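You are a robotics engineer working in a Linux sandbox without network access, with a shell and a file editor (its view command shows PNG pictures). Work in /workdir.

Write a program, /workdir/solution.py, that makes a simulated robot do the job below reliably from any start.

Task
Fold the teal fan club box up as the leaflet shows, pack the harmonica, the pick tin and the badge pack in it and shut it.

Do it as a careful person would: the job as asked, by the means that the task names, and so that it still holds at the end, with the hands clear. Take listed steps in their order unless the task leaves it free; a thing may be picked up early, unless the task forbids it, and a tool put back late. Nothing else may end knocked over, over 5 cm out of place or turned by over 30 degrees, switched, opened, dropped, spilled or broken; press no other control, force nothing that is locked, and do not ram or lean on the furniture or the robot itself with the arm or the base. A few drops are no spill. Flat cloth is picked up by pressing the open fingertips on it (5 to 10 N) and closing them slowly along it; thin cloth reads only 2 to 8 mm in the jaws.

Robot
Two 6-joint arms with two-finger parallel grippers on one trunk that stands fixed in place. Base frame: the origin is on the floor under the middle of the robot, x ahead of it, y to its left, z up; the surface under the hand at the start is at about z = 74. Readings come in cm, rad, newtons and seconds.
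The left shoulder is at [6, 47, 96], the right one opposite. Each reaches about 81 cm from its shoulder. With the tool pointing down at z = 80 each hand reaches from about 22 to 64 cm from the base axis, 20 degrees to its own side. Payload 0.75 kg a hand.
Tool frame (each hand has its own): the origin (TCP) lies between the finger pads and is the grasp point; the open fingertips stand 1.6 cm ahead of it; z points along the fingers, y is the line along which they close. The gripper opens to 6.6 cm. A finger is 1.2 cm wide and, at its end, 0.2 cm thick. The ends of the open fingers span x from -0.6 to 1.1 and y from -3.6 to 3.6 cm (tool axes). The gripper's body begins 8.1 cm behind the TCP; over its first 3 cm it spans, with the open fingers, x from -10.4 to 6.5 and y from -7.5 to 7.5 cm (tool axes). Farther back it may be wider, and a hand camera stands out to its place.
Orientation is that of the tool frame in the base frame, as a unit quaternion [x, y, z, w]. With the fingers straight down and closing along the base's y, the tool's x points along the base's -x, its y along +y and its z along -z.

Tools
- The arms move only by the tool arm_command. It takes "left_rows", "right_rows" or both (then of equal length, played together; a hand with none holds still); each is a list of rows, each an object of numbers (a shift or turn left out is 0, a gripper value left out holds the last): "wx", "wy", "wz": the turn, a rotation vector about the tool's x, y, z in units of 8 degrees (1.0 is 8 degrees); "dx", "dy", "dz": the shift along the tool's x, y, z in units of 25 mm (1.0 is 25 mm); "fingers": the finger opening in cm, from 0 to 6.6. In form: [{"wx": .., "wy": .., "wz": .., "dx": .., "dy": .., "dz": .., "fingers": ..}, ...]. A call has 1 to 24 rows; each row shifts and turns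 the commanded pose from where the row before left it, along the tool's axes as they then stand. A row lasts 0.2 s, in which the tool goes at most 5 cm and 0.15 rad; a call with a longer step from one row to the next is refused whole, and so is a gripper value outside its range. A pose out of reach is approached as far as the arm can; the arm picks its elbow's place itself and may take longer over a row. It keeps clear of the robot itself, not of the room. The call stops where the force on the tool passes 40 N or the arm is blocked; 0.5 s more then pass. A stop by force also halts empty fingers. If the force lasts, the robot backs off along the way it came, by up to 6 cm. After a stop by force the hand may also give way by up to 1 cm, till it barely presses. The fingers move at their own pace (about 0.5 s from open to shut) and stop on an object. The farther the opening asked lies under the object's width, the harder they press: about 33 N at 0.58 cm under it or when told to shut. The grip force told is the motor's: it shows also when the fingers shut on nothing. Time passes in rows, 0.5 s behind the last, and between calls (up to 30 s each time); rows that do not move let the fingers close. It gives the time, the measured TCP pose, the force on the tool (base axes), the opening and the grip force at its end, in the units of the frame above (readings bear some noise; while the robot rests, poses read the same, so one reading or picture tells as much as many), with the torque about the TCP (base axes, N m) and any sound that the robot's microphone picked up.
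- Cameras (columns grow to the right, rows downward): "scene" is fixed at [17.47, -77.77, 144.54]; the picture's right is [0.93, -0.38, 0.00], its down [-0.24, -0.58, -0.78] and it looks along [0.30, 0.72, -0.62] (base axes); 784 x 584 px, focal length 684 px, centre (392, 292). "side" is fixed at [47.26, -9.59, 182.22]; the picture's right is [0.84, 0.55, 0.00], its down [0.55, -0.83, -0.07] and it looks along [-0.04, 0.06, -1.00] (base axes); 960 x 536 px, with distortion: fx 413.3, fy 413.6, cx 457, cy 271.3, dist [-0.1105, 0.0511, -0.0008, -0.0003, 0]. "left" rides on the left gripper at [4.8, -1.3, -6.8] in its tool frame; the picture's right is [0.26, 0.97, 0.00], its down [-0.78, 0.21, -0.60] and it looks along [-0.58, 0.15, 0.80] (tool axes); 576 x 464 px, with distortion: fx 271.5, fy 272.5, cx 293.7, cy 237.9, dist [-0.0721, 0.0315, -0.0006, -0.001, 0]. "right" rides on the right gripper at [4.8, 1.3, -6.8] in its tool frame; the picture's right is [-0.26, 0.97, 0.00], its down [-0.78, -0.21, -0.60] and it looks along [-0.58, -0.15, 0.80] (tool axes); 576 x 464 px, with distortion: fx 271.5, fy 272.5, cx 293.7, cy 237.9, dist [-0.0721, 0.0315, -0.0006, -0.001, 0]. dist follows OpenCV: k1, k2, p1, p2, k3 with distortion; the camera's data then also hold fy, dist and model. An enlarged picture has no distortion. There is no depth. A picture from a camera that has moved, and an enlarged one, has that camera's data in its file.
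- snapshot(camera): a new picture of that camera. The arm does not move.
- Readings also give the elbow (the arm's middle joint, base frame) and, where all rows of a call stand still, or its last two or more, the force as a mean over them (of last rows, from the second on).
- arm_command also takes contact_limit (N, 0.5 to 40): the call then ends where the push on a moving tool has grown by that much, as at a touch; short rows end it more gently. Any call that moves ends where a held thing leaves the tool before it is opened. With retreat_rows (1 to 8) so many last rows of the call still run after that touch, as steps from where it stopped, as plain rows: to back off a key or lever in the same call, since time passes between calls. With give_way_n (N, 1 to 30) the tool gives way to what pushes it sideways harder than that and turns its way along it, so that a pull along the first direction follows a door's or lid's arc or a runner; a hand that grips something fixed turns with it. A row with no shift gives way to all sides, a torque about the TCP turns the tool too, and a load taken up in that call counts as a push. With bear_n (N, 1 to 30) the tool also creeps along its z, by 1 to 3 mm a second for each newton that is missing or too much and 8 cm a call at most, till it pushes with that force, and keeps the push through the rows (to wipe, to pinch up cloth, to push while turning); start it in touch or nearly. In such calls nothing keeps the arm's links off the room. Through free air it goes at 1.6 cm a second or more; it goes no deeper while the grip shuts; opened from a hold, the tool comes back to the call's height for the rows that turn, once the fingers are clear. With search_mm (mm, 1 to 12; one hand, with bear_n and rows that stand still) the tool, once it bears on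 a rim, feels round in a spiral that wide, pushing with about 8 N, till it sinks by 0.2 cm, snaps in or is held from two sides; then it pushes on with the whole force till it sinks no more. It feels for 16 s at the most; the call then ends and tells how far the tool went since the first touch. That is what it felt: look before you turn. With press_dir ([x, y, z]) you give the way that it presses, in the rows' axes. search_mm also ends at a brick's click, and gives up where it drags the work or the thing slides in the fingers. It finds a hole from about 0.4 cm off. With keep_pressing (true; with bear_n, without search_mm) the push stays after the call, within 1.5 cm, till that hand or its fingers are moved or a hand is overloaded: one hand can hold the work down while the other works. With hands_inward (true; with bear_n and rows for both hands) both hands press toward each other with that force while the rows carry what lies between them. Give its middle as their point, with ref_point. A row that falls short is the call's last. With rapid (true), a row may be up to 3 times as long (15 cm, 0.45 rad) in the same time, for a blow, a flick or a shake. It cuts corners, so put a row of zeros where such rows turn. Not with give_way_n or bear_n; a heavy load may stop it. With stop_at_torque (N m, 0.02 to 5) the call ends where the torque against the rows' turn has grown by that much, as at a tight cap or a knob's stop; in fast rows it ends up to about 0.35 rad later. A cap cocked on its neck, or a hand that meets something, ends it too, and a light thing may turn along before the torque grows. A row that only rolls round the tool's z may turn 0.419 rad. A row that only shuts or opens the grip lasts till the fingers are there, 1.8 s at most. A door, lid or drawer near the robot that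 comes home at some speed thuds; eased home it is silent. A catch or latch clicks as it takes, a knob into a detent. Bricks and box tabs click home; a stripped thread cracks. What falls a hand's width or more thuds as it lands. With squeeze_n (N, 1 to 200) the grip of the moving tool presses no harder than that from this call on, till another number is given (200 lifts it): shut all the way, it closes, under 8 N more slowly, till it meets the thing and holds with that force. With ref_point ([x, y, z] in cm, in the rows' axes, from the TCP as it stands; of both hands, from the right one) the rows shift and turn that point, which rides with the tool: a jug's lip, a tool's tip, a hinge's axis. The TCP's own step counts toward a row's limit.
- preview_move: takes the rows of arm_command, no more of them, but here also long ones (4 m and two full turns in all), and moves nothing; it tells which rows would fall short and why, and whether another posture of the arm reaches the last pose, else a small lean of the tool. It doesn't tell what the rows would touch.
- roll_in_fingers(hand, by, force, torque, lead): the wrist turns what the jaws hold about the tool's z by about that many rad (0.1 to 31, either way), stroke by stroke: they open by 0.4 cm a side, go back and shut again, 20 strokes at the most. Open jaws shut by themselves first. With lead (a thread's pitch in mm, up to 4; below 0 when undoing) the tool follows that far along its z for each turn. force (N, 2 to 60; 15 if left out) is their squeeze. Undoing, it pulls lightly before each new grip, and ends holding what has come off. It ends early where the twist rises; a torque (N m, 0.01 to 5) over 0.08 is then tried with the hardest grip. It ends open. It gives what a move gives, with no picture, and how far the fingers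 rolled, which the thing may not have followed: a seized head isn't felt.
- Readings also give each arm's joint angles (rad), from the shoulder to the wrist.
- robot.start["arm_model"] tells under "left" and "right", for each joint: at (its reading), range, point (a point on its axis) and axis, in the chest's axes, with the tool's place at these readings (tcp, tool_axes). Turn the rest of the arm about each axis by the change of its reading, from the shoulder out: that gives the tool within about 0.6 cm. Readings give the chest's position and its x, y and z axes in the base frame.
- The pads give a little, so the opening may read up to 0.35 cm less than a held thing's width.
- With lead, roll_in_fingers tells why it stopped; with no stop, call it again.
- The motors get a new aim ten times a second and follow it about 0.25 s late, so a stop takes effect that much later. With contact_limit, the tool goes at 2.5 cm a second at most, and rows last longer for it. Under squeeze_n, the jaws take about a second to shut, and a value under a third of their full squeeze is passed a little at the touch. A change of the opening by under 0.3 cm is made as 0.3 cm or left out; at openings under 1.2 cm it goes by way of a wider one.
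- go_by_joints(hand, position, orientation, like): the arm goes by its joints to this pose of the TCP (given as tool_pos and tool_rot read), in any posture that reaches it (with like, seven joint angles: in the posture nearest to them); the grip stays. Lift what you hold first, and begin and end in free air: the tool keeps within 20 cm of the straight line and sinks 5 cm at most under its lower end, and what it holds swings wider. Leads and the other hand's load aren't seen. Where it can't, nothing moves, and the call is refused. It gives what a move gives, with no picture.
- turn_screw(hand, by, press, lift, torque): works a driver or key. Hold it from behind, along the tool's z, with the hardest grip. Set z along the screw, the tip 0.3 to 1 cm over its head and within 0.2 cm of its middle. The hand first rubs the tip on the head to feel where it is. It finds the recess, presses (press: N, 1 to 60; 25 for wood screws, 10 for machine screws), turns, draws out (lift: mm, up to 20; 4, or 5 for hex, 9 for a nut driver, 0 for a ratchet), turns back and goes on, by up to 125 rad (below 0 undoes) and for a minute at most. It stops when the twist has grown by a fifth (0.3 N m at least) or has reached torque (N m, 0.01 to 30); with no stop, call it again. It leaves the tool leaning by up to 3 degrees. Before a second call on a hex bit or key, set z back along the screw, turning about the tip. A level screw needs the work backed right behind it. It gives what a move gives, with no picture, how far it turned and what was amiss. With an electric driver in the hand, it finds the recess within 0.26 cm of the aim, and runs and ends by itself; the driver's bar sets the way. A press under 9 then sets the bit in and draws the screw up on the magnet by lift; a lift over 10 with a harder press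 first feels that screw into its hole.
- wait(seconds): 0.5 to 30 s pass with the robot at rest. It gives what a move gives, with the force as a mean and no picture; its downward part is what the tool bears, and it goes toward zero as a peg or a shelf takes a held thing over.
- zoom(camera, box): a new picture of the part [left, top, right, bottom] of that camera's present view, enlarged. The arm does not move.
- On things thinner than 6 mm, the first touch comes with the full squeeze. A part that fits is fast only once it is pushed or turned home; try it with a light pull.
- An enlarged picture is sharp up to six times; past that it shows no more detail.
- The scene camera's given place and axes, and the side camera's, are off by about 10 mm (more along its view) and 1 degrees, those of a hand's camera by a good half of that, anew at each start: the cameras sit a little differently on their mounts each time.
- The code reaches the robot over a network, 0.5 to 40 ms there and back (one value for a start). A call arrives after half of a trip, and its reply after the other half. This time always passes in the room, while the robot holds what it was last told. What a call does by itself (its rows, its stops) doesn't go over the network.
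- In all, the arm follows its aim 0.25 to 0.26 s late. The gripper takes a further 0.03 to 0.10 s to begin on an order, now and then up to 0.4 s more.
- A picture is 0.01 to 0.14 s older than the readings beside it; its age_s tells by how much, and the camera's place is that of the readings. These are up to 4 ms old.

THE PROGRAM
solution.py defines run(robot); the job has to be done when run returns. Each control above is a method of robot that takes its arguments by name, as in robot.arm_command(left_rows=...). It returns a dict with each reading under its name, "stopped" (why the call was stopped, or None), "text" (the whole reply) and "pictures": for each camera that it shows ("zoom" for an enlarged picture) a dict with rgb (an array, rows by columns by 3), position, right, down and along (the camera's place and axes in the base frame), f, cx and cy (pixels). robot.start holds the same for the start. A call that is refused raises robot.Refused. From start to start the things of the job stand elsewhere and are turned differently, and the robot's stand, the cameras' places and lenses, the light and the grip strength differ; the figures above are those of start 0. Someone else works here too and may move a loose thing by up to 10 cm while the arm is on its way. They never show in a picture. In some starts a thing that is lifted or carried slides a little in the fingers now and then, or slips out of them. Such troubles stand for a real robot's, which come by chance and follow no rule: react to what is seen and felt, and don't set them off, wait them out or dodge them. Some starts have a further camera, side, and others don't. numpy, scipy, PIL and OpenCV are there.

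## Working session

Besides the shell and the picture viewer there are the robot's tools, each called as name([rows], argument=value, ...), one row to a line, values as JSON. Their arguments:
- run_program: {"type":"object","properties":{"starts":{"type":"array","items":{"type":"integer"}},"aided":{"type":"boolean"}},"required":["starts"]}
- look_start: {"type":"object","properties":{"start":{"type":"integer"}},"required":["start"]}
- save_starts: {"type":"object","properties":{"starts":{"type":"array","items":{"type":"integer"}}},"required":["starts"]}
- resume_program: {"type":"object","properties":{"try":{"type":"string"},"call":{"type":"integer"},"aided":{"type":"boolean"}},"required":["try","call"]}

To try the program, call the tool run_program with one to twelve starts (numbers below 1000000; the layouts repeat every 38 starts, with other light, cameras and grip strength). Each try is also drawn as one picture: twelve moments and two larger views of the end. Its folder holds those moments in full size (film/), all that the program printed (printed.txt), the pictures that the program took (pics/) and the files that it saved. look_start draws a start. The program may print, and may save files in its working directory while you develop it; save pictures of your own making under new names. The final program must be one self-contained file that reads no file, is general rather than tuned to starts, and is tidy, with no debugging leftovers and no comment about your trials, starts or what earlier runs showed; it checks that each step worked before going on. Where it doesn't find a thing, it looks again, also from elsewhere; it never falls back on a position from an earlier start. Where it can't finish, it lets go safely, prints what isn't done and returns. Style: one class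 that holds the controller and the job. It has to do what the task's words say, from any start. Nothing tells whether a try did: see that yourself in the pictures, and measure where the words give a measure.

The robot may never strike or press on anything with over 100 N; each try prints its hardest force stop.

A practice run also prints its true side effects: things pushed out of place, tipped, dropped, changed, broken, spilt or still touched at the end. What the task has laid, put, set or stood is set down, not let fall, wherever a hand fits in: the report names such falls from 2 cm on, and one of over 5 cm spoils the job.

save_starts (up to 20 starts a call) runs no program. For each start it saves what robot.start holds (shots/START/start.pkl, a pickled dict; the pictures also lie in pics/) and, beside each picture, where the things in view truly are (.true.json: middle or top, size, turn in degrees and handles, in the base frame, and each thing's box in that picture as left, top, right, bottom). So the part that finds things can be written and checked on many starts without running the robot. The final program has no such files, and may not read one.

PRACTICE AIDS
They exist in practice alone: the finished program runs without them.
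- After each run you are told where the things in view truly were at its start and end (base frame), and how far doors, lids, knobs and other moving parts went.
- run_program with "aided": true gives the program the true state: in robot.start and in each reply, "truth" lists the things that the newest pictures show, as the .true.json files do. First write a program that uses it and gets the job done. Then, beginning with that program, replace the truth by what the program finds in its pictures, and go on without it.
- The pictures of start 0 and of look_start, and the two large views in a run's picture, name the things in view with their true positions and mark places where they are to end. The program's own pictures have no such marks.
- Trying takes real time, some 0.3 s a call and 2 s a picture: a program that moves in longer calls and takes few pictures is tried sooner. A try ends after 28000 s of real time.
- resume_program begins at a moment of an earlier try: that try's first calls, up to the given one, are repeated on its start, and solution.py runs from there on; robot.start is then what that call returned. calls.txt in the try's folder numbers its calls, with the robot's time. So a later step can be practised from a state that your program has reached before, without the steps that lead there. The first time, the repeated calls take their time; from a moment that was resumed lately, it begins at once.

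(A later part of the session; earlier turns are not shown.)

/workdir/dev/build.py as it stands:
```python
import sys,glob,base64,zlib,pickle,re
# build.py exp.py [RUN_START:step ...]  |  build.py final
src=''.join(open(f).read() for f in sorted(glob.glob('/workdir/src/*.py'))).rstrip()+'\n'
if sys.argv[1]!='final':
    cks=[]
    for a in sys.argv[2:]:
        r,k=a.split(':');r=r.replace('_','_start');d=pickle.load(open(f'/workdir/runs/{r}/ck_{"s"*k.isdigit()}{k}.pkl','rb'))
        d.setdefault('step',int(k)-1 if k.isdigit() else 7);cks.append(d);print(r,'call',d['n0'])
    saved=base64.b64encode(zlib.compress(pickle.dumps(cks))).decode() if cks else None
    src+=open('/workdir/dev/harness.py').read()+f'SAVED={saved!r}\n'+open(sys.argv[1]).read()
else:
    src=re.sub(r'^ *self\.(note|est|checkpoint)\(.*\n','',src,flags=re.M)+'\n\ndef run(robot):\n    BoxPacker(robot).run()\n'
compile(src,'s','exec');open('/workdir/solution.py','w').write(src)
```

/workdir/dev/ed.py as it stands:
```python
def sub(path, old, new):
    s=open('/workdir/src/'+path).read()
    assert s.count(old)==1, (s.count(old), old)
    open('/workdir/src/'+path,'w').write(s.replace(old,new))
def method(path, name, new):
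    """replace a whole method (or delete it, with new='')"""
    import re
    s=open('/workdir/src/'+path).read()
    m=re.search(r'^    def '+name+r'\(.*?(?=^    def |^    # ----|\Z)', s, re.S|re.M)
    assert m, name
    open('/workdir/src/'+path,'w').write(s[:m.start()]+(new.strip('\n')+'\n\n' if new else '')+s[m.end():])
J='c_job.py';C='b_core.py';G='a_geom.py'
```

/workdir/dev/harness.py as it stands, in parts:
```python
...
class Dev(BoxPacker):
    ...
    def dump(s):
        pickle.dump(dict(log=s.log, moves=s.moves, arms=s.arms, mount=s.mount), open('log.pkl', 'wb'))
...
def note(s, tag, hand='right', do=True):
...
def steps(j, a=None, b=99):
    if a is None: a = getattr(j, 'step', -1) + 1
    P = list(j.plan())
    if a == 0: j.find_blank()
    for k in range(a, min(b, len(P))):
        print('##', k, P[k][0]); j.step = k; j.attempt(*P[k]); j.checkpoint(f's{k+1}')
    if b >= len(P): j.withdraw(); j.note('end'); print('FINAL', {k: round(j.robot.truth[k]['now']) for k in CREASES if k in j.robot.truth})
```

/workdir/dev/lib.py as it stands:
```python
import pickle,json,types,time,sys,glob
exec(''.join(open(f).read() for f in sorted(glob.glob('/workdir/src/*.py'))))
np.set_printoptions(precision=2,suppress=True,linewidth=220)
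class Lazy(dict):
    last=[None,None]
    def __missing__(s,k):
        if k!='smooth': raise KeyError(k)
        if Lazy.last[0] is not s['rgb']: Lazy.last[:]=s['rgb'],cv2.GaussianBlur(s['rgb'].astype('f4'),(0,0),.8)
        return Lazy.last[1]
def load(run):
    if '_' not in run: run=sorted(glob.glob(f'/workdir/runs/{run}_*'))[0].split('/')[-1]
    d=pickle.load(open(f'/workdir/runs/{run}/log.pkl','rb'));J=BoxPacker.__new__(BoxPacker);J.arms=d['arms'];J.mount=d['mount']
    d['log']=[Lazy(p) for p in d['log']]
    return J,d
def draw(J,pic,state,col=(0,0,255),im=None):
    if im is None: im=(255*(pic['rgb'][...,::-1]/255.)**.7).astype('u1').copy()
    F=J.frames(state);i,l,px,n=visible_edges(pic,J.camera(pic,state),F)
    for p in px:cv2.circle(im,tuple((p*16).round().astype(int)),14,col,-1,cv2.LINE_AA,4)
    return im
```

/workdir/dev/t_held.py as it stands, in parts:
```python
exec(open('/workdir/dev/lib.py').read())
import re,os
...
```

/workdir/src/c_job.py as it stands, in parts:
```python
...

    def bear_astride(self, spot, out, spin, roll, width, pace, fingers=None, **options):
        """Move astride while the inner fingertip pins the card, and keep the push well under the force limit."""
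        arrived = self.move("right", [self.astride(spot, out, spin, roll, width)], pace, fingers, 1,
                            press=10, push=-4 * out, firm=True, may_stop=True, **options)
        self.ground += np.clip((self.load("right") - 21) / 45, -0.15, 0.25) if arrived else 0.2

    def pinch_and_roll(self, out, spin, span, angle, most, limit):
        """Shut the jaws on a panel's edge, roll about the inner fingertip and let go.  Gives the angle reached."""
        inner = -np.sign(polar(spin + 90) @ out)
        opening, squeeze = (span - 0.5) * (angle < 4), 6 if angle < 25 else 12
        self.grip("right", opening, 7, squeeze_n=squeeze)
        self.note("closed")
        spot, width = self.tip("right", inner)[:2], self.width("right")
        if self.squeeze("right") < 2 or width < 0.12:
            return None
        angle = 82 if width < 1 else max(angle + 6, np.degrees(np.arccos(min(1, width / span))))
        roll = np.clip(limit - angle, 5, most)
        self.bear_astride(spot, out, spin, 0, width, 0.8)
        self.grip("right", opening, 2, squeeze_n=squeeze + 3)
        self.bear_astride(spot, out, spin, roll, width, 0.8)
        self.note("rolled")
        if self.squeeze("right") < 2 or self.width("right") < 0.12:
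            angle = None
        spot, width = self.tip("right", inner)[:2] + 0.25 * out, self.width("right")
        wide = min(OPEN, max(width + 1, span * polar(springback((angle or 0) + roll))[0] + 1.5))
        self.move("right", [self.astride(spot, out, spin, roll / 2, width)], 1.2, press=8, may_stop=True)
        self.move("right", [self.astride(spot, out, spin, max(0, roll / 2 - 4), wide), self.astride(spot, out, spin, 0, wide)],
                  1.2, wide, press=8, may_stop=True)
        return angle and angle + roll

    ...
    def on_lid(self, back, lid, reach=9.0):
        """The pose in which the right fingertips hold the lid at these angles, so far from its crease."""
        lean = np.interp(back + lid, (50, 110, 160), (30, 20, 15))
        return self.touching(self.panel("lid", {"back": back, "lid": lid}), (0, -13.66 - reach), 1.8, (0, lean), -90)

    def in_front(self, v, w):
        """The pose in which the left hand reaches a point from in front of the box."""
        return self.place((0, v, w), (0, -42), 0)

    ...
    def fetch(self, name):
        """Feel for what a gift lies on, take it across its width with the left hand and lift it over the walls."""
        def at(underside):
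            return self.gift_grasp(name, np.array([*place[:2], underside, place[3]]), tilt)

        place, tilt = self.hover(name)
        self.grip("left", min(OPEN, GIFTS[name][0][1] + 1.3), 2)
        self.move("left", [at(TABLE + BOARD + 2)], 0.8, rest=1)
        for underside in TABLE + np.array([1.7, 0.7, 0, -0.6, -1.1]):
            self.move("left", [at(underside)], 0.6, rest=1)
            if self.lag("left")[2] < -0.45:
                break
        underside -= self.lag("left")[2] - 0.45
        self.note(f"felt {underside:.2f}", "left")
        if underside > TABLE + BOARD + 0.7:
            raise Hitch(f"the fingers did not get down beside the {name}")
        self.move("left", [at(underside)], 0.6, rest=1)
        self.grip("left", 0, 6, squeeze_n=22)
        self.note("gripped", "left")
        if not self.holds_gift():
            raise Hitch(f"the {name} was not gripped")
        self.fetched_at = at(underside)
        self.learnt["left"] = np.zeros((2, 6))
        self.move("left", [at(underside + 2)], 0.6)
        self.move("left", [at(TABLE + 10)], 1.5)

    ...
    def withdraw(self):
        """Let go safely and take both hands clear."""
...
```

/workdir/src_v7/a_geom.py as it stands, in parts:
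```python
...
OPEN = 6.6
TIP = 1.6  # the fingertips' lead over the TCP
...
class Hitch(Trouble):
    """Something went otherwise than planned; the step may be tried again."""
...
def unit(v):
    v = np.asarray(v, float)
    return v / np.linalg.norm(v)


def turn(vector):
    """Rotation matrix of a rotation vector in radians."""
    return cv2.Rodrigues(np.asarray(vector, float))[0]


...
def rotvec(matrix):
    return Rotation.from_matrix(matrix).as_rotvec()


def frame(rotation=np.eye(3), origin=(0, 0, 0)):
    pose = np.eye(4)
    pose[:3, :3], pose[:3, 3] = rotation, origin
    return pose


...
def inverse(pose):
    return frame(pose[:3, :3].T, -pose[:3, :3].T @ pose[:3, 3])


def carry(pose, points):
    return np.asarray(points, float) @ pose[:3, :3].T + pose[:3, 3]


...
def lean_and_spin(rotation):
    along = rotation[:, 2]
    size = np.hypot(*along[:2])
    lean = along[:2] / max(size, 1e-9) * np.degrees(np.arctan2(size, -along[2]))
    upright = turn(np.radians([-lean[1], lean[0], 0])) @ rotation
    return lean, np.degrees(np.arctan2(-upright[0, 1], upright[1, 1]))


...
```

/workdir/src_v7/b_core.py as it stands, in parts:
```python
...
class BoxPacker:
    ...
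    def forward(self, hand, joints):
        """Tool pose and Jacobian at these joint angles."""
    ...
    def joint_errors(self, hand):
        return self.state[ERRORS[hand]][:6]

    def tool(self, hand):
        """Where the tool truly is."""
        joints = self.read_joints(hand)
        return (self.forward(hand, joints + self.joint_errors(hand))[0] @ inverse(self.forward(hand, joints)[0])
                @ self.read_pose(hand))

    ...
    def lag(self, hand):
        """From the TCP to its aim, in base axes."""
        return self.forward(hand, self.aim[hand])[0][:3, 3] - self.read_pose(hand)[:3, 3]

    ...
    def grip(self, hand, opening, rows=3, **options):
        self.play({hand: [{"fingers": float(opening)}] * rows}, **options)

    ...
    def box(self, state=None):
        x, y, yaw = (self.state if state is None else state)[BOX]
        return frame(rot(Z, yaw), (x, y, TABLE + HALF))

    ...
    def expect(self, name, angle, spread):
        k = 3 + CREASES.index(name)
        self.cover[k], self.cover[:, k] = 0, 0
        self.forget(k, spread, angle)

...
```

View /tmp/a.png

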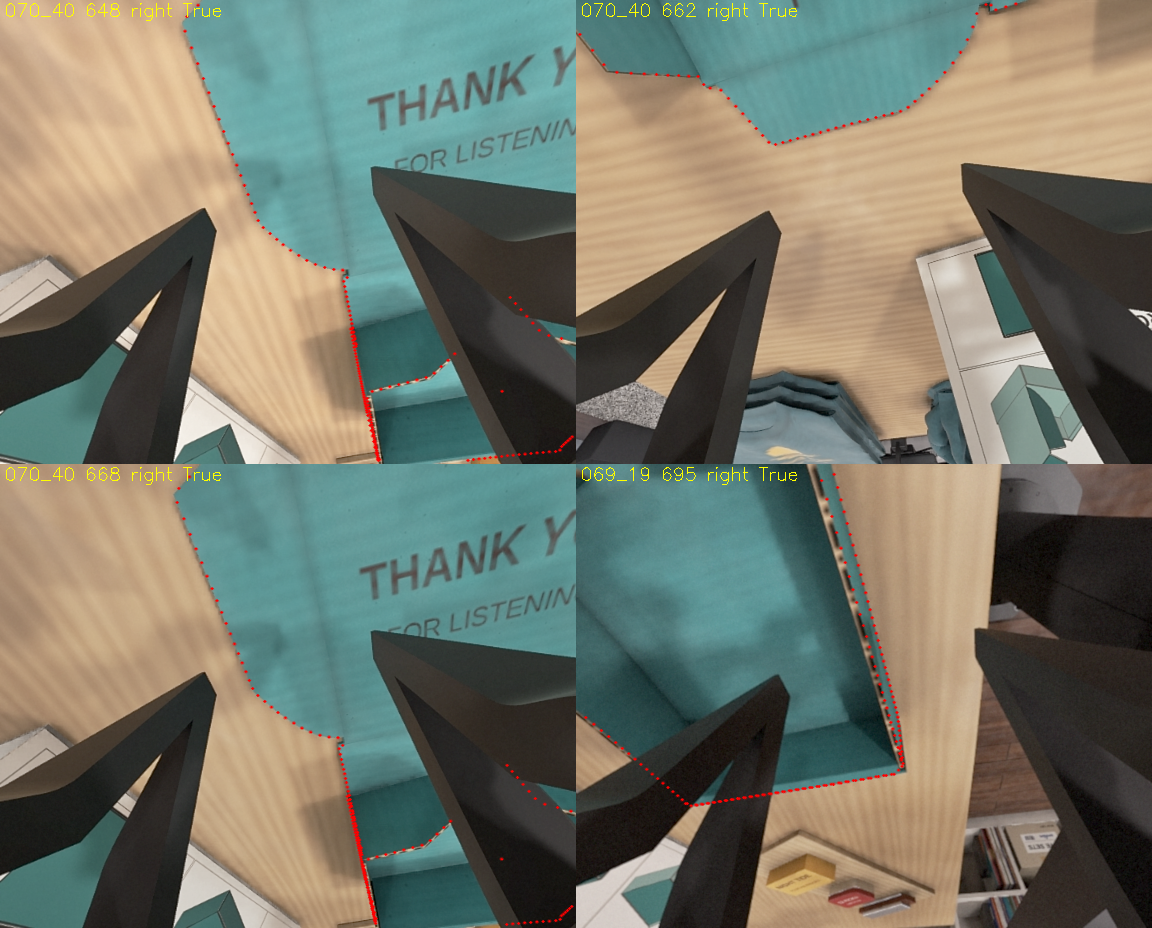

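```bash
cd /workdir && cat > dev/lifts.py <<'E'
import sys;sys.path.insert(0,'/workdir/dev')
from lib import *
import re
# lifts.py RUN first last : both fingertips' attitude during first lifts
J,d=load(sys.argv[1].replace('_','_start'));a,b=map(int,sys.argv[2:4])
for n,h,aim,sl,q,T,C,F in d['moves']:
    if a<=n<=b and h=='right':
        p=([p for p in d['log'] if p['call']<=n] or d['log'][:1])[-1];J.state=p.get('after',p['state']);I=inverse(J.box())
        A=I@J.forward(h,aim+J.joint_errors(h))[0];R=I@J.forward(h,q+J.joint_errors(h))[0]
        print(n,'aim',carry(A,(.25,0,TIP)),lean_and_spin(A[:3,:3])[0].round(1),'is',carry(R,(.25,0,TIP)),lean_and_spin(R[:3,:3])[0].round(1),'F',np.round(F[:3]),np.round(F[3:],2))
E
python3 dev/lifts.py 070_40 649 658; echo; python3 dev/lifts.py 070_40 669 677; echo; python3 dev/lifts.py 070_40 997 1014; echo; python3 dev/lifts.py 070_42 534 552
```

```text
649 aim [  9.54 -21.5    0.61] [-2.8  0. ] is [  9.53 -21.45   0.51] [-2.6  0.2] F [2. 1. 3.] [-0.09  0.16  0.04]
650 aim [  9.54 -21.5    0.01] [-2.8 -0. ] is [  9.31 -21.62  -0.06] [-3.2  0. ] F [-3. -0. 19.] [-0.06 -0.28 -0.07]
651 aim [  9.54 -21.5    0.01] [-2.8 -0. ] is [  9.35 -21.61  -0.07] [-3.1  0.1] F [-0.  0. 21.] [-0.09  0.43 -0.03]
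652 aim [  9.38 -21.62   0.09] [ 0. -0.] is [  9.33 -21.61   0.12] [-0.1  0.1] F [ 6.  0. 21.] [-0.1   0.76 -0.02]
653 aim [  9.38 -21.62   0.09] [ 0. -0.] is [  9.38 -21.63   0.12] [-0.   0.1] F [ 6.  0. 21.] [-0.08  0.78 -0.03]
654 aim [  9.13 -21.62   1.16] [24.  0.] is [  8.65 -21.56   0.83] [23.1 -0.5] F [-5. -2. 26.] [-0.15  0.56 -0.11]
655 aim [  9.   -21.57   0.57] [12.  0.] is [  8.8  -21.52   0.51] [11.8 -0.1] F [-9. -2. 16.] [0.03 0.17 0.11]
656 aim [ 10.01 -21.57   0.19] [0. 0.] is [  9.44 -21.53   0.02] [-0.9 -0.3] F [-11.  -2.  17.] [-0.02  0.36  0.04]
657 aim [ 10.01 -21.57   0.19] [0. 0.] is [  9.5  -21.53   0.06] [-0.8 -0.4] F [ 0.  1. -0.] [ 0.06 -0.04 -0.01]
658 aim [  9.47 -21.59   0.65] [-0.9 -0.4] is [  9.33 -21.62   0.49] [-1.2 -0.7] F [ 4.  1. -5.] [ 0.07 -0.13 -0.04]

669 aim [  9.54 -21.5    0.67] [-1.7  0. ] is [  9.44 -21.52   0.65] [-1.8 -0. ] F [2. 2. 3.] [-0.06  0.15  0.02]
670 aim [  9.54 -21.5    0.07] [-1.7 -0. ] is [  9.2  -21.7   -0.07] [-2.2 -0.1] F [-5. -2. 22.] [-0.04  0.55  0.01]
671 aim [  9.54 -21.5    0.07] [-1.7 -0. ] is [  9.11 -21.63  -0.04] [-2.4 -0.2] F [-5. -1. 22.] [-0.04  0.55  0.01]
672 aim [  9.12 -21.63   0.08] [ 0. -0.] is [  9.11 -21.64   0.12] [-0.1  0. ] F [ 6.  0. 22.] [-0.14  0.84  0.01]
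673 aim [  9.12 -21.63   0.08] [ 0. -0.] is [  9.07 -21.65   0.08] [-0.1 -0.1] F [ 5.  0. 21.] [-0.1   0.76 -0.01]
674 aim [  8.86 -21.63   1.23] [24.  0.] is [  8.33 -21.57   0.87] [23.2 -0.6] F [-4. -1. 23.] [-0.2   0.51 -0.07]
675 aim [  8.69 -21.58   0.51] [12.  0.] is [  8.65 -21.42   0.53] [12. -0.] F [-10.  -4.  19.] [0.   0.29 0.12]
676 aim [  9.72 -21.58   0.14] [0. 0.] is [  9.38 -21.42   0.05] [-0.4 -0.1] F [-9. -2. 17.] [-0.03  0.35  0.06]
677 aim [  9.72 -21.58   0.14] [0. 0.] is [  9.64 -21.45   0.04] [-0.3 -0. ] F [-1.  1. 14.] [-0.13  0.65  0.02]

998 aim [  9.54 -21.5    0.61] [-2.8  0. ] is [  9.67 -21.53   0.64] [-2.8 -0.1] F [2. 0. 2.] [-0.06  0.2   0.04]
999 aim [  9.54 -21.5    0.61] [-2.8  0. ] is [  9.43 -21.47   0.39] [-2.9  0.1] F [ 8.  2. -3.] [-0.08  0.13 -0.02]
1000 aim [  9.54 -21.5    0.61] [-2.8  0. ] is [  9.48 -21.48   0.53] [-2.8 -0. ] F [-1. -1. -4.] [ 0.06 -0.15 -0.01]
1001 aim [  9.54 -21.5    0.01] [-2.8 -0. ] is [  9.41 -21.56  -0.03] [-3.2 -0.3] F [-12.  -4.  18.] [-0.02 -0.6  -0.09]
1002 aim [  9.54 -21.5    0.01] [-2.8 -0. ] is [  9.6  -21.57  -0.06] [-2.9 -0.2] F [-0. -1. 16.] [-0.03  0.53  0.04]
1003 aim [  9.61 -21.56   0.13] [0. 0.] is [  9.57 -21.55   0.07] [-0.1 -0.2] F [ 9.  1. 16.] [0.03 0.59 0.02]
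1004 aim [  9.61 -21.56   0.13] [0. 0.] is [  9.57 -21.55   0.07] [-0.1 -0.2] F [ 8.  1. 18.] [-0.01  0.4   0.05]
1005 aim [  9.37 -21.56   1.01] [24.  0.] is [  9.29 -21.55   1.05] [23.8 -0.2] F [ 4. -0. 20.] [-0.11  0.68 -0.19]
1006 aim [  9.75 -21.57   0.5 ] [12.  0.] is [  9.35 -21.46   0.47] [11.7 -0.2] F [-9. -3. 18.] [0.07 0.2  0.15]
1007 aim [ 10.31 -21.57   0.01] [0. 0.] is [ 10.14 -21.49   0.08] [-0.3 -0.3] F [-8. -4. 17.] [0.07 0.37 0.08]
1008 aim [ 10.31 -21.57   0.01] [0. 0.] is [ 10.07 -21.43   0.1 ] [-0.7 -0.3] F [-7. -1. 18.] [0.08 0.48 0.03]
1009 aim [ 10.06 -21.39   0.01] [ 0. -0.] is [  9.99 -21.38   0.08] [-0.6 -0.3] F [ 4. -2. 23.] [-0.11  0.61  0.12]
1010 aim [ 10.06 -21.39   0.01] [ 0. -0.] is [ 10.   -21.38   0.13] [-0.3 -0.2] F [ 5. -1. 22.] [-0.15  0.73  0.08]
1011 aim [  9.22 -21.39   1.75] [48. -0.] is [  9.32 -21.24   1.78] [48.2 -0.2] F [ 7.  2. 14.] [ 0.21  0.27 -0.08]
1012 aim [ 10.01 -21.25   0.67] [24.  0.] is [ 10.21 -21.26   1.03] [24.6 -0. ] F [-9. -4. 19.] [-0.05  0.27  0.33]
1013 aim [ 10.83 -21.25  -0.1 ] [0. 0.] is [ 10.77 -21.     0.11] [0.2 0.1] F [-7. -2. 16.] [-0.01  0.29  0.03]
1014 aim [ 10.83 -21.25  -0.1 ] [0. 0.] is [ 10.45 -20.53   0.11] [-0.6  0.1] F [-6.  0. 20.] [-0.02  0.61  0.03]

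534 aim [-8.13 -0.5   8.35] [-0.5  0. ] is [-8.47 -0.81  7.89] [-1.1 -0.8] F [-3. -3.  2.] [-0.16  0.09  0.03]
536 aim [-8.13 -0.5   2.35] [-0.5  0. ] is [-8.1  -0.39  2.32] [-0.7 -0.1] F [0. 1. 2.] [-0.18  0.11  0.02]
537 aim [-8.13 -0.5   2.35] [-0.5  0. ] is [-8.28 -0.56  2.08] [-0.7 -0.3] F [-1. -1.  3.] [ 0.34 -0.11 -0.04]
538 aim [-8.53  1.75  2.35] [-0.5 -0. ] is [-8.53  1.74  2.25] [-0.7 -0.2] F [-4. -5.  2.] [ 0.11 -0.13 -0.01]
539 aim [-8.53  1.75  2.35] [-0.5 -0. ] is [-8.56  1.69  2.25] [-0.8 -0.4] F [-2. -1.  0.] [ 0.12 -0.12  0.  ]
540 aim [-8.51  1.72  2.88] [-0.8 -0.3] is [-8.55  1.77  2.81] [-0.9 -0.4] F [ 1.  1. -4.] [ 0.07  0.03 -0.05]
541 aim [-8.51  1.72  7.28] [-0.8 -0.3] is [-8.49  1.79  7.04] [-0.8 -0.4] F [ 0. -0. -4.] [ 0.17 -0.11  0.01]
542 aim [-8.53  1.75  8.35] [-0.5 -0. ] is [-8.41  1.84  8.34] [-0.3  0.1] F [ 2.  4. -4.] [-0.07  0.1   0.02]
544 aim [  9.54 -21.5    4.04] [-2.2  0. ] is [  9.68 -21.51   4.04] [-2.3 -0.2] F [2. 1. 2.] [-0.06  0.14  0.01]
546 aim [  9.54 -21.5    0.64] [-2.2  0. ] is [  9.66 -21.5    0.6 ] [-2.2 -0.1] F [ 1. -0.  2.] [-0.05  0.16  0.03]
547 aim [  9.54 -21.5    0.04] [-2.2 -0. ] is [  9.47 -21.67   0.08] [-2.4 -0.1] F [-5. -3. 20.] [-0.05  0.45  0.06]
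548 aim [  9.54 -21.5    0.04] [-2.2 -0. ] is [  9.31 -21.68   0.02] [-2.9 -0.2] F [-7. -2. 19.] [-0.04  0.05  0.  ]
549 aim [  9.31 -21.66   0.15] [ 0. -0.] is [  9.31 -21.63   0.11] [-0.3 -0.1] F [ 6.  0. 21.] [-0.1   0.84  0.01]
550 aim [  9.31 -21.66   0.15] [ 0. -0.] is [  9.28 -21.64   0.16] [-0.3 -0.1] F [ 5. -0. 21.] [-0.11  0.8  -0.03]
551 aim [  9.06 -21.66   1.25] [24.  0.] is [  8.94 -21.6    1.24] [23.8 -0.1] F [ 1. -0. 22.] [-0.2   0.78 -0.14]
552 aim [  9.36 -21.65   0.71] [12.  0.] is [  9.4  -21.62   0.77] [12.1 -0.1] F [-7. -1. 16.] [-0.03  0.29  0.06]
```

```bash
cd /workdir && cat > dev/firsts.py <<'E'
import sys;sys.path.insert(0,'/workdir/dev')
from lib import *
import re,collections
rows=[]
for r in sorted(sum([glob.glob(f'/workdir/runs/{a}_*') for a in sys.argv[1:]],[])):
    J,d=load(r.split('/')[-1]);M=[]
    for n,h,aim,sl,q,T,C,F in d['moves']:
        if h!='right': continue
        p=([p for p in d['log'] if p['call']<=n] or d['log'][:1])[-1];J.state=p.get('after',p['state']);I=inverse(J.box())
        A=I@J.forward(h,aim+J.joint_errors(h))[0];R=I@J.forward(h,q+J.joint_errors(h))[0]
        t=([p for p in d['log'] if p['call']<=n and p['truth'].get('box')] or [None])[-1]
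        M.append(dict(n=n,a=carry(A,(.25,0,TIP)),la=lean_and_spin(A[:3,:3])[0],i=carry(R,(.25,0,TIP)),li=lean_and_spin(R[:3,:3])[0],F=np.array(F),box=J.state[:3].copy(),e=J.joint_errors(h).copy()))
    k=0
    while k<len(M)-6:
        m=M[k];t=np.linalg.norm(m['la'])
        if 1<t<4.1 and m['a'][2]<0.2 and m['F'][2]>5 and np.allclose(M[k+1]['a'],m['a'],atol=.02) and M[k-1]['a'][2]>.4:
            u,v=m['a'][:2];name='flap' if v<-28 else 'inner' if v>14 else ('far' if u>0 else 'near')+(' wing' if v<-15 else '')
            out=-unit(m['la']);g=M[k+1]
            rolled=abs(np.linalg.norm(M[k+4]['la'])-24)<.5
            ok=rolled and any(np.linalg.norm(x['la'])>30 for x in M[k+5:k+12])
            w=2*((M[k+4]['a'][2]-M[k+3]['a'][2]+.096)/np.sin(np.radians(24))-.25) if rolled else 0
            rows.append((r[-11:].lstrip('s/'),m['n'],name,-t,rolled,ok,w,(m['i']-m['a'])[:2]@out,(g['i']-m['a'])[:2]@out,m['i'][2],g['i'][2],g['li']@out,m['F'][2],g['F'][2],M[k+2]['i'][2],M[k+3]['F'][2]))
            k+=4
        k+=1
pickle.dump(rows,open('/tmp/firsts.pkl','wb'))
for name in ('near','far','inner','flap','far wing','near wing'):
    R=[x for x in rows if x[2]==name];print(name,len(R),'pinched',sum(x[4] for x in R),'ok',sum(x[5] for x in R))
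    for t in sorted({round(x[3],1) for x in R}):
        S=[x for x in R if round(x[3],1)==t];print('    tilt',t,len(S),sum(x[4] for x in S),sum(x[5] for x in S))
E
python3 dev/firsts.py 067 069 070; python3 - <<'E'
import pickle
for x in pickle.load(open('/tmp/firsts.pkl','rb')):
    if x[2]=='far wing': print(x[0],x[1],'tilt %.1f'%x[3],int(x[4]),int(x[5]),'w %.2f du %.2f %.2f z %.2f %.2f lean %.1f F %.0f %.0f z0 %.2f F %.0f'%x[6:])
E
```

```text
near 39 pinched 39 ok 35
    tilt -2.8 1 1 0
    tilt -2.2 36 36 34
    tilt -1.7 2 2 1
far 48 pinched 47 ok 30
    tilt -2.8 10 10 7
    tilt -2.2 36 35 21
    tilt -1.7 2 2 2
inner 51 pinched 50 ok 47
    tilt -3.4 1 1 1
    tilt -3.0 1 0 0
    tilt -2.8 10 10 9
    tilt -2.2 36 36 34
    tilt -1.7 3 3 3
flap 29 pinched 29 ok 29
    tilt -2.2 29 29 29
far wing 73 pinched 72 ok 29
    tilt -4.0 1 1 0
    tilt -3.4 2 2 0
    tilt -2.8 23 23 13
    tilt -2.2 37 36 11
    tilt -1.7 8 8 5
    tilt -1.2 2 2 0
near wing 36 pinched 36 ok 29
    tilt -2.8 4 4 2
    tilt -2.2 30 30 26
    tilt -1.7 2 2 1
067_start11 664 tilt -2.2 1 0 w 5.45 du -0.22 -0.24 z 0.03 0.03 lean -2.7 F 19 22 z0 0.19 F 22
067_start11 684 tilt -2.8 1 1 w 5.34 du -0.15 -0.06 z 0.05 0.02 lean -3.0 F 22 20 z0 0.09 F 23
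067_start12 750 tilt -2.2 1 0 w 4.98 du -0.11 -0.32 z 0.13 0.05 lean -2.9 F 18 22 z0 0.21 F 19
067_start12 773 tilt -2.8 1 0 w 4.44 du -0.15 -0.06 z 0.12 0.05 lean -3.2 F 16 17 z0 0.14 F 17
067_start12 795 tilt -1.7 1 1 w 4.99 du -0.25 -0.41 z 0.09 0.08 lean -2.4 F 17 20 z0 0.19 F 18
067_start2 534 tilt -2.2 1 0 w 5.79 du -0.21 -0.27 z -0.10 -0.10 lean -3.0 F 21 21 z0 0.02 F 22
067_start2 556 tilt -2.8 1 1 w 4.91 du -0.15 -0.03 z -0.07 -0.09 lean -3.3 F 16 16 z0 0.02 F 20
067_start5 542 tilt -2.2 1 0 w 5.10 du -0.25 -0.28 z 0.01 0.01 lean -2.9 F 18 19 z0 0.15 F 18
067_start5 564 tilt -2.8 1 1 w 4.53 du -0.32 -0.12 z -0.06 -0.02 lean -3.1 F 17 18 z0 0.11 F 17
067_start8 764 tilt -2.2 1 0 w 5.53 du -0.23 -0.24 z -0.13 -0.13 lean -2.7 F 20 19 z0 -0.01 F 21
067_start8 786 tilt -2.8 1 1 w 5.11 du -0.24 -0.15 z -0.13 -0.13 lean -3.1 F 18 19 z0 0.00 F 20
069_start0 584 tilt -2.2 1 0 w 4.79 du -0.21 -0.23 z -0.00 0.07 lean -2.6 F 18 18 z0 0.18 F 17
069_start0 604 tilt -2.8 1 1 w 4.78 du -0.13 -0.02 z 0.07 0.07 lean -3.0 F 20 19 z0 0.18 F 21
069_start1 584 tilt -2.2 1 0 w 5.27 du -0.23 -0.42 z 0.03 -0.06 lean -3.1 F 20 22 z0 0.10 F 22
069_start1 607 tilt -2.8 1 1 w 4.60 du -0.29 -0.15 z 0.02 -0.03 lean -3.1 F 19 16 z0 0.12 F 18
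069_start10 535 tilt -2.2 1 1 w 5.30 du -0.30 -0.26 z 0.01 0.10 lean -2.5 F 21 22 z0 0.22 F 21
069_start13 568 tilt -2.2 1 1 w 5.19 du -0.20 -0.33 z 0.04 0.09 lean -2.9 F 20 21 z0 0.18 F 20
069_start16 561 tilt -2.2 1 0 w 5.77 du -0.12 -0.13 z 0.08 0.08 lean -2.5 F 20 22 z0 0.15 F 24
069_start16 581 tilt -2.8 1 1 w 4.87 du -0.16 0.07 z 0.01 0.10 lean -2.8 F 20 21 z0 0.16 F 19
069_start17 551 tilt -2.2 1 0 w 5.26 du -0.31 -0.28 z -0.08 -0.08 lean -3.0 F 20 19 z0 0.06 F 20
069_start17 571 tilt -2.8 1 1 w 5.49 du -0.10 0.04 z -0.05 -0.05 lean -2.9 F 18 20 z0 0.06 F 20
069_start18 538 tilt -2.2 1 0 w 5.30 du -0.31 -0.24 z 0.10 0.09 lean -2.6 F 20 20 z0 0.28 F 19
069_start18 558 tilt -2.8 1 0 w 5.19 du -0.05 -0.02 z 0.07 0.05 lean -2.9 F 21 19 z0 0.18 F 20
069_start18 603 tilt -2.2 1 0 w 5.90 du -0.15 -0.17 z 0.05 0.05 lean -2.7 F 20 22 z0 0.24 F 21
069_start18 627 tilt -2.8 1 1 w 4.84 du -0.13 -0.09 z 0.08 0.04 lean -2.9 F 17 20 z0 0.22 F 17
069_start19 524 tilt -2.2 1 1 w 5.14 du -0.14 -0.23 z 0.02 -0.07 lean -2.8 F 17 17 z0 0.04 F 18
069_start3 537 tilt -2.2 1 0 w 5.56 du -0.28 -0.29 z 0.18 0.18 lean -2.5 F 24 25 z0 0.30 F 22
069_start3 555 tilt -2.8 1 0 w 5.47 du -0.04 -0.03 z 0.18 0.11 lean -2.9 F 22 21 z0 0.22 F 21
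069_start3 575 tilt -1.7 1 1 w 5.58 du -0.12 -0.16 z 0.16 0.16 lean -2.1 F 24 22 z0 0.23 F 22
069_start4 538 tilt -2.2 1 0 w 4.91 du 0.04 -0.00 z 0.03 0.13 lean -2.6 F 17 19 z0 0.17 F 20
069_start4 554 tilt -2.8 1 0 w 5.33 du -0.11 -0.01 z 0.04 0.03 lean -2.8 F 20 21 z0 0.19 F 20
069_start4 571 tilt -1.7 1 1 w 5.51 du -0.16 -0.24 z 0.10 0.12 lean -2.2 F 23 25 z0 0.19 F 23
069_start6 535 tilt -2.2 1 0 w 5.30 du -0.16 -0.29 z 0.01 -0.08 lean -2.7 F 20 21 z0 0.11 F 21
069_start6 555 tilt -2.8 1 1 w 5.30 du -0.26 -0.18 z -0.08 -0.08 lean -3.0 F 21 20 z0 0.10 F 21
069_start9 576 tilt -2.2 1 0 w 5.44 du -0.11 -0.16 z 0.15 0.15 lean -2.6 F 21 22 z0 0.22 F 22
069_start9 597 tilt -2.8 1 0 w 6.10 du 0.06 0.09 z 0.15 0.15 lean -2.6 F 23 23 z0 0.22 F 25
069_start9 620 tilt -1.7 1 0 w 5.08 du -0.01 -0.09 z 0.19 0.19 lean -2.0 F 15 19 z0 0.24 F 19
069_start9 641 tilt -2.2 1 1 w 6.04 du -0.05 -0.15 z 0.19 0.10 lean -2.6 F 21 23 z0 0.26 F 26
070_start40 630 tilt -2.2 1 0 w 5.03 du -0.16 -0.29 z -0.06 -0.05 lean -2.8 F 21 21 z0 0.04 F 21
070_start40 650 tilt -2.8 1 0 w 5.24 du -0.23 -0.19 z -0.06 -0.07 lean -3.1 F 19 21 z0 0.12 F 21
070_start40 670 tilt -1.7 1 0 w 5.63 du -0.34 -0.44 z -0.07 -0.04 lean -2.4 F 22 22 z0 0.12 F 21
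070_start40 693 tilt -2.2 1 0 w 5.38 du -0.05 -0.11 z -0.02 -0.02 lean -2.6 F 13 16 z0 0.07 F 22
070_start40 715 tilt -3.4 1 0 w 4.34 du -0.18 0.16 z -0.02 -0.04 lean -3.4 F 18 16 z0 0.11 F 18
070_start40 737 tilt -2.2 1 0 w 5.67 du -0.32 -0.44 z -0.03 -0.10 lean -3.0 F 20 20 z0 0.15 F 22
070_start40 755 tilt -1.2 1 0 w 5.49 du -0.24 -0.37 z 0.03 -0.03 lean -2.0 F 19 22 z0 0.09 F 22
070_start40 777 tilt -2.8 1 0 w 5.01 du 0.04 -0.12 z -0.04 -0.05 lean -3.1 F 17 19 z0 0.13 F 22
070_start40 797 tilt -2.2 1 0 w 5.50 du -0.10 -0.22 z -0.01 -0.00 lean -2.9 F 21 23 z0 0.09 F 24
070_start40 819 tilt -4.0 1 0 w 3.80 du -0.04 0.18 z 0.01 -0.05 lean -3.7 F 14 12 z0 0.08 F 17
070_start40 855 tilt -2.2 0 0 w 0.00 du -0.15 -0.28 z -0.06 -0.06 lean -3.0 F 19 19 z0 0.03 F 19
070_start40 877 tilt -2.8 1 0 w 5.02 du -0.03 -0.03 z -0.08 0.01 lean -2.9 F 17 18 z0 0.14 F 22
070_start40 897 tilt -1.7 1 0 w 5.28 du -0.23 -0.35 z 0.01 -0.01 lean -2.3 F 18 19 z0 0.10 F 20
070_start40 917 tilt -2.2 1 0 w 5.48 du -0.16 -0.15 z -0.03 -0.10 lean -3.0 F 23 21 z0 0.08 F 20
070_start40 939 tilt -3.4 1 0 w 4.37 du -0.02 0.12 z -0.01 -0.02 lean -3.5 F 17 14 z0 0.06 F 18
070_start40 959 tilt -2.2 1 0 w 5.37 du -0.20 -0.33 z 0.00 -0.04 lean -3.0 F 20 21 z0 0.07 F 22
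070_start40 979 tilt -1.2 1 0 w 5.31 du -0.19 -0.31 z 0.05 0.05 lean -1.9 F 19 20 z0 0.10 F 21
070_start40 1001 tilt -2.8 1 1 w 4.28 du -0.13 0.06 z -0.03 -0.06 lean -2.9 F 18 16 z0 0.07 F 18
070_start41 578 tilt -2.2 1 0 w 5.10 du -0.18 -0.26 z 0.14 0.14 lean -2.7 F 20 22 z0 0.26 F 20
070_start41 596 tilt -2.8 1 1 w 5.18 du -0.24 -0.14 z 0.12 0.16 lean -2.6 F 20 19 z0 0.26 F 17
070_start42 547 tilt -2.2 1 1 w 5.40 du -0.08 -0.23 z 0.08 0.02 lean -2.9 F 20 19 z0 0.11 F 21
070_start43 598 tilt -2.2 1 1 w 5.08 du -0.11 -0.11 z -0.05 -0.03 lean -2.9 F 18 18 z0 0.04 F 19
070_start45 606 tilt -2.2 1 0 w 5.63 du -0.10 -0.27 z 0.15 0.20 lean -2.5 F 24 27 z0 0.27 F 24
070_start45 628 tilt -2.8 1 1 w 5.10 du -0.23 -0.13 z 0.21 0.18 lean -2.9 F 20 21 z0 0.31 F 19
070_start46 546 tilt -2.2 1 1 w 5.09 du -0.29 -0.28 z -0.13 -0.13 lean -2.7 F 19 18 z0 -0.01 F 19
070_start49 538 tilt -2.2 1 1 w 5.24 du -0.22 -0.22 z 0.04 -0.03 lean -2.9 F 18 20 z0 0.13 F 20
070_start50 545 tilt -2.2 1 1 w 5.50 du -0.35 -0.29 z -0.08 0.01 lean -2.7 F 20 20 z0 0.15 F 20
070_start52 583 tilt -2.2 1 1 w 5.36 du -0.32 -0.32 z -0.02 -0.02 lean -2.7 F 18 20 z0 0.12 F 19
070_start53 549 tilt -2.2 1 0 w 5.44 du -0.25 -0.30 z -0.07 -0.07 lean -2.9 F 22 23 z0 0.07 F 22
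070_start53 570 tilt -2.8 1 0 w 5.20 du -0.22 -0.18 z -0.07 -0.07 lean -3.0 F 22 19 z0 0.16 F 21
070_start53 590 tilt -1.7 1 1 w 4.81 du -0.05 -0.22 z 0.06 0.02 lean -2.3 F 17 19 z0 0.12 F 19
070_start56 570 tilt -2.2 1 0 w 5.67 du -0.24 -0.19 z 0.02 0.02 lean -2.8 F 22 22 z0 0.15 F 23
070_start56 590 tilt -2.8 1 0 w 4.93 du -0.21 0.00 z 0.03 0.02 lean -2.9 F 19 18 z0 0.22 F 17
070_start56 614 tilt -1.7 1 1 w 5.37 du -0.22 -0.24 z -0.02 0.05 lean -2.7 F 20 19 z0 0.14 F 20
070_start57 598 tilt -2.2 1 1 w 4.78 du -0.10 0.01 z -0.06 -0.01 lean -2.8 F 14 16 z0 0.08 F 17
```

```bash
cd /workdir && python3 - <<'E'
exec(open('/workdir/dev/ed.py').read())
sub(J,'''    def bear_astride(self, spot, out, spin, roll, width, pace, fingers=None, **options):''','''    def bear_astride(self, spot, out, spin, roll, width, pace, fingers=None, inward=4, **options):''')
sub(J,'press=10, push=-4 * out, firm=True','press=10, push=-inward * out, firm=True')
sub(J,'''        self.bear_astride(spot, out, spin, 0, width, 0.8)
        self.grip("right", opening, 2, squeeze_n=squeeze + 3)
        self.bear_astride(spot, out, spin, roll, width, 0.8)
''','''        inward = 12 if out[0] > 0 else 4  # a roll that takes the shoulder back thrusts the fingers outward
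        self.bear_astride(spot, out, spin, 0, width, 0.8, inward=inward)
        self.grip("right", opening, 2, squeeze_n=squeeze + 3)
        self.bear_astride(spot, out, spin, roll, width, 0.8, inward=inward)
''')
sub(J,'''            if self.lag("left")[2] < -0.45:
                break
''','''            if self.lag("left")[2] < -0.45 and self.load("left") > 6:
                break
''')
E
grep -h -A1 'felt' runs/069*/printed.txt runs/070*/printed.txt | grep felt | sed -E 's/.*felt ([0-9.]+).*aim \[(.*)\] is \[(.*)\] F \[(.*)\] w.*/\1 | \2 | \3 | \4/' | awk '{print $1, $5-$9, $13}' | tr '\n' ';'; echo; cat dev/layouts.py | head -20; ls shots | tr '\n' ' '
```

```text
74.77 -0.94 27.;74.83 -0.98 26.;74.82 -0.97 20.;74.70 -0.86 22.;74.72 -0.88 25.;74.75 -0.91 16.;75.22 -0.79 19.;75.21 -0.77 16.;75.22 -0.77 12.;74.84 -1 30.;74.88 -1.02 26.;74.88 -1.03 15.;74.78 -0.95 26.;74.79 -0.96 22.;74.81 -0.98 17.;74.95 -0.5 30.;74.91 -0.47 21.;74.92 -0.47 14.;74.83 -1 28.;74.86 -1.03 29.;74.86 -1.02 27.;74.85 -1 32.;74.83 -1 28.;74.90 -0.45 11.;74.85 -1.02 20.;74.78 -0.93 19.;74.72 -0.87 14.;74.97 -0.52 9.;74.95 -0.5 8.;74.98 -0.53 13.;74.71 -0.87 17.;74.77 -0.92 13.;74.76 -0.91 15.;75.00 -0.55 16.;74.98 -0.53 20.;74.98 -0.52 20.;75.09 -0.65 13.;75.03 -0.59 16.;75.01 -0.56 16.;75.63 -0.49 2.;74.93 -0.48 14.;74.84 -0.98 16.;74.77 -0.92 13.;75.00 -0.54 11.;75.01 -0.56 14.;75.01 -0.56 14.;74.85 -1.01 23.;74.86 -1.02 25.;74.91 -0.45 13.;74.94 -0.5 14.;74.93 -0.48 13.;74.92 -0.46 10.;74.77 -0.93 24.;74.78 -0.93 25.;74.82 -0.97 14.;75.16 -0.72 14.;75.12 -0.68 14.;75.02 -0.58 18.;74.79 -0.93 22.;74.79 -0.93 18.;74.84 -0.97 10.;74.93 -0.49 13.;74.97 -0.53 12.;75.01 -0.57 11.;74.88 -1.04 26.;74.86 -1.01 20.;74.97 -0.53 8.;74.84 -1.01 25.;74.86 -1.04 31.;74.86 -1.02 26.;74.92 -0.47 17.;74.90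 -0.45 16.;74.93 -0.47 11.;
exec(open('/workdir/dev/lib.py').read())
S=5;ims=[]
for s in range(20):
    T={}
    for f in glob.glob(f'/workdir/shots/{s}/pics/*.true.json'):
        for t in json.load(open(f))['things']:T[t['name']]=t
    d=pickle.load(open(f'/workdir/shots/{s}/start.pkl','rb'))
    p=read_picture(d['pictures']['side'])
    xs=np.arange(85,5,-1/3);ys=np.arange(45,-60,-1/3)
    im=from_above(p,p['pose'],74,np.dstack(np.meshgrid(xs,ys,indexing='ij'))).astype('u1')[...,::-1].copy()
    px=lambda q:(int((45-q[1])*3),int((85-q[0])*3))
    for h in(47,-47):cv2.circle(im,px((6,h)),58*3,(0,0,255),1)
    cv2.line(im,px((18.5,45)),px((18.5,-60)),(255,0,0),1);cv2.drawMarker(im,px((40,0)),(0,255,255),0,8)
    cv2.putText(im,str(s),(3,16),0,.6,(0,255,255),2);ims.append(im)
    b=T['teal fan club box'];B=T.get('picking board',dict(yaw=0,centre=[0,0]));L=T.get('fan club box leaflet')
    C=np.array([[a*7,c*14] for a in(-1,1) for c in(-1,1)])@rot(Z,B['yaw'])[:2,:2].T+B['centre'][:2]
cv2.imwrite('/tmp/m.png',np.vstack([np.hstack(ims[i:i+5]) for i in range(0,20,5)]))
0 1 10 11 12 13 14 15 16 17 18 19 2 3 4 5 6 7 8 9 
```

```bash
cd /workdir && python3 - <<'E'
import json,glob
T={}
for s in range(20):
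    for f in glob.glob(f'/workdir/shots/{s}/pics/*.true.json'):
        for t in json.load(open(f))['things']:
            if t['name']=='teal fan club box': T[s]=t['centre'][:2]
open('/workdir/dev/centres.py','w').write(f'CENTRES={T!r}\n');print(T)
E
cat > dev/inject_body.py <<'E'
VERBOSE=(12,13,14,15)
def layout(j):
    b=j.robot.truth.get('box')
    return min(CENTRES,key=lambda s:np.linalg.norm(np.subtract(CENTRES[s],b['centre'][:2]))) if b else -1
def install(j):
    drop,skip=PLAN.get(layout(j),(None,False));print('layout',layout(j),drop,skip)
    st=dict(n=0,gift=None,dropped=False,skipped=False)
    fetch,move,tuck=j.fetch,j.move,j.tuck_flap
    def f(name):
        st.update(n=0,gift=name);fetch(name)
    def m(hand,poses,*a,**k):
        if hand=='left' and j.fetched_at is not None and drop and not st['dropped'] and st['gift']==drop[0]:
            st['n']+=1
            if st['n']==drop[1]:
                st['dropped']=True;here=j.tool(hand);goal=poses[0];s=drop[2]
                part=frame(turn(s*rotvec(goal[:3,:3]@here[:3,:3].T))@here[:3,:3],here[:3,3]+s*(goal[:3,3]-here[:3,3]))
                move(hand,[part],2.0);j.grip('left',OPEN,4);j.grip('left',0,4);print('INJECTED drop',drop);j.note('hitch','left')
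                if drop[3]: raise Hitch('the left hand was stopped')
        return move(hand,poses,*a,**k)
    def t():
        if skip and not st['skipped']:
            st['skipped']=True;print('INJECTED no tuck')
            j.move("left",[j.in_front(12.5,4),j.in_front(15,7)],1.0)
            j.move("right",[j.on_lid(90,a) for a in (72,76,81)],0.4,rest=1);j.note('lid 81')
            if skip==2:
                j.expect("back",80,10);j.expect("lid",48,10);raise Hitch("injected")
            return
        tuck()
    j.fetch,j.move,j.tuck_flap=f,m,t
    return lambda:[j.__dict__.pop(k,None) for k in ('fetch','move','tuck_flap')]
def ck(s,name,old=Dev.checkpoint):
    kept={k:s.__dict__.pop(k) for k in ('fetch','move','tuck_flap') if k in s.__dict__};old(s,name);s.__dict__.update(kept)
Dev.checkpoint=ck
def att(s,title,*a,old=Dev.attempt):
    try: old(s,title,*a)
    except Trouble:
        if not title.startswith('pack'): raise
        print('GAVE UP',title);s.withdraw()
Dev.attempt=att
def experiment(j):
    install(j);steps(j)
E
cat > dev/plan71.py <<'E'
PLAN={0:(('harmonica',2,.4,1),1),1:(('harmonica',3,.55,1),0),2:(('harmonica',3,1,1),2),3:(('pick tin',2,.6,0),1),4:(('pick tin',3,.6,1),0),5:(('pick tin',3,.93,1),0),
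7:(('badge pack',3,.3,1),1),8:(('badge pack',3,.7,1),0),11:(('badge pack',3,.92,1),0),12:(('harmonica',3,.8,0),0),14:(None,2),15:(None,0)}
E
cat dev/centres.py dev/plan71.py dev/inject_body.py > dev/inject.py; python3 dev/build.py dev/inject.py && cat dev/mock.py | head -60 && time python3 dev/mock.py 3 2>&1 | grep -v '^$' | tail -30 | cut -c1-200
```

```text
{0: [45.3, -9.6], 1: [48.3, -11.3], 2: [39.8, -9.8], 3: [46.5, -24.8], 4: [49.1, -17.7], 5: [33.6, -16.9], 6: [43.2, -16.3], 7: [42.6, -13.0], 8: [39.6, -1.5], 9: [41.8, -7.4], 10: [44.3, -13.4], 11: [32.3, -11.8], 12: [48.5, -21.3], 13: [39.1, -14.5], 14: [44.7, -20.3], 15: [44.1, -10.5], 16: [41.9, -24.0], 17: [42.7, -3.0], 18: [35.0, -10.2], 19: [45.5, -11.3]}
# kinematic dry run of solution.py: mock.py START [true box x y yaw]
import sys,pickle,os,io,contextlib,json
import numpy as np
G={};exec(open('/workdir/solution.py').read(),G);globals().update({k:v for k,v in G.items() if not k.startswith('__')})
os.makedirs('/tmp/mock',exist_ok=True);os.chdir('/tmp/mock')
from scipy.spatial import cKDTree
def cub(x,y,z):
    g=[np.linspace(a,b,int(abs(b-a)/1.)+2) for a,b in(x,y,z)];p=np.stack(np.meshgrid(*g),-1).reshape(-1,3)
    return p[np.any([(p[:,k]==g[k][0])|(p[:,k]==g[k][-1]) for k in range(3)],0)]
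BODY=np.vstack([cub((-3,3),(-7.5,7.5),(-8.1,-11)),cub((-10.4,-3),(-2.5,2.5),(-8.1,-13)),cub((3.5,6.5),(-2.6,2.6),(-5.8,-8.3)),cub((-3,3),(-3,3),(-11,-22))])
def hull(w):
    f=[(0.3+a*(.5+.37*t),sg*(w/2+b*(.2+.44*t)),TIP-t) for t in np.arange(0,8,1.) for a in(-1,0,1) for b in(0,1) for sg in(-1,1)]
    return np.vstack([BODY,f])
CARD=[]
for k,n in enumerate(NAMES):
    g=np.stack(np.meshgrid(np.arange(-14,14,.5),np.arange(-35,20,.5)),-1).reshape(-1,2);g=np.vstack([g[within(PANELS[n][3],g)],EDGE_PLACE[EDGE_PANEL==k,:2]]);CARD.append(np.c_[g,0*g[:,0]])
JOB=[];W={}
_i=G['Dev'].__init__
def init(s,*a): JOB.append(s);_i(s,*a)
G['Dev'].__init__=init
_par=G['Dev'].pinch_and_roll;import glob
G['Dev'].squeeze=lambda s,h:5
G['Dev'].width=lambda s,h:max(.3,s.reading[h+'_grip_width'])
def _note(s,t,h='right',d=1):
    m.tag=t
    if t.startswith('press'): s.clicks=2
G['Dev'].note=_note
G['Dev'].load=lambda s,h:21
G['Dev'].est=lambda s:0
G['Dev'].holds_gift=lambda s:True
G['Dev'].slid_by=lambda s,n,p:0
TR={o['name']:o for f in glob.glob(f'/workdir/shots/{sys.argv[1]}/pics/*.true.json') for o in json.load(open(f))['things']}
G['Dev'].spot_gift=lambda s,n,p,near=None:np.array([*TR[n]['centre'][:2],74.9,TR[n]['yaw']] if near is None else near,float)
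G['Dev'].pinch_and_roll=lambda s,o,sp,span,a,most,lim:(_par(s,o,sp,span,a,most,lim),min(lim,a+most+25))[1]
def _track(s,p,*a,**k):
    for n in CREASES:
        if s.doubt(n)>4: s.expect(n,getattr(s,'mockrest',{}).get(n,s.fold(n)+27*('ear' in n)+5*(n in SIGN)+11*('wing' in n)),1)
    return 100
G['Dev'].correct=_track
class Mock:
    Refused=RuntimeError
    def __init__(s,d):
        d['truth']=[dict(name=n,now=60) for n in CREASES]
        s.start=d;s.J=BoxPacker(s);s.q={h:s.J.read_joints(h) for h in HANDS};s.c={h:s.J.read_pose(h) for h in HANDS};s.w={h:6.6 for h in HANDS};s.t=0;s.n=0
        if SAVED:
            v=min(pickle.loads(zlib.decompress(base64.b64decode(SAVED))),key=lambda d:d['reading']['time']);s.c=dict(v['command']);s.q=dict(v['aim']);s.w={h:v['reading'][h+'_grip_width'] for h in HANDS};s.n=v['n0']
    def reply(s):
        s.n+=1;r=dict(s.start,time=s.t,text='',stopped=None);r.pop('truth',0)
        for h in HANDS:
            q=s.q[h]-s.J.softness(h,s.q[h]).mean(0);T=s.J.forward(h,q)[0]
            r.update({h+'_tool_pos':T[:3,3],h+'_tool_rot':Rotation.from_matrix(T[:3,:3]).as_quat(),h+'_joint angles':np.insert(q,2,0),h+'_grip_width':s.w[h]})
        return r
    def arm_command(s,left_rows=None,right_rows=None,**k):
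        R=dict(left=left_rows,right=right_rows);n=max(len(r or[]) for r in R.values());assert n<=24;worst=[99,99,99,99,99];C=cKDTree(np.vstack([carry(f,c) for f,c in zip(JOB[0].frames(),CARD)]))
        for i in range(n):
            for h in HANDS:
                if R[h]:
                    r=R[h][i];x=np.r_[[r.get(a,0)*2.5 for a in('dx','dy','dz')],[np.radians(r.get(a,0)*8) for a in('wx','wy','wz')]]
                    assert np.linalg.norm(x[:3])<=5 and np.linalg.norm(x[3:])<=.15
                    s.c[h]=s.c[h]@twist(x);q=s.J.solve(h,s.c[h],s.q[h]);s.w[h]=r.get('fingers',s.w[h])
shut the lid: the lid does not stay shut
shut the lid: the left hand cannot reach [ 18.6 -25.2  95.9]
shut the lid: the left hand cannot reach [ 22.2 -19.8  95.3]
shut the lid: the lid does not stay shut
shut the lid: the left hand cannot reach [ 18.7 -14.5  97.3]
ok 865 1114
hands/stand/table/card/items {1: [9.0, 0.6, 2.7, 0.7, 9.0], 4: [9.0, 5.8, 2.0, 0.1, 9.0], 5: [4.2, 1.3, 2.0, 0.1, 9.0], 7: [2.1, 1.3, 5.8, 0.1, 0.9], 10: [9.0, 1.0, 2.5, 1.8, 9.0], 15: [4.0, 0.0, 5.3,
real	0m24.125s
user	0m23.939s
sys	0m0.203s
```

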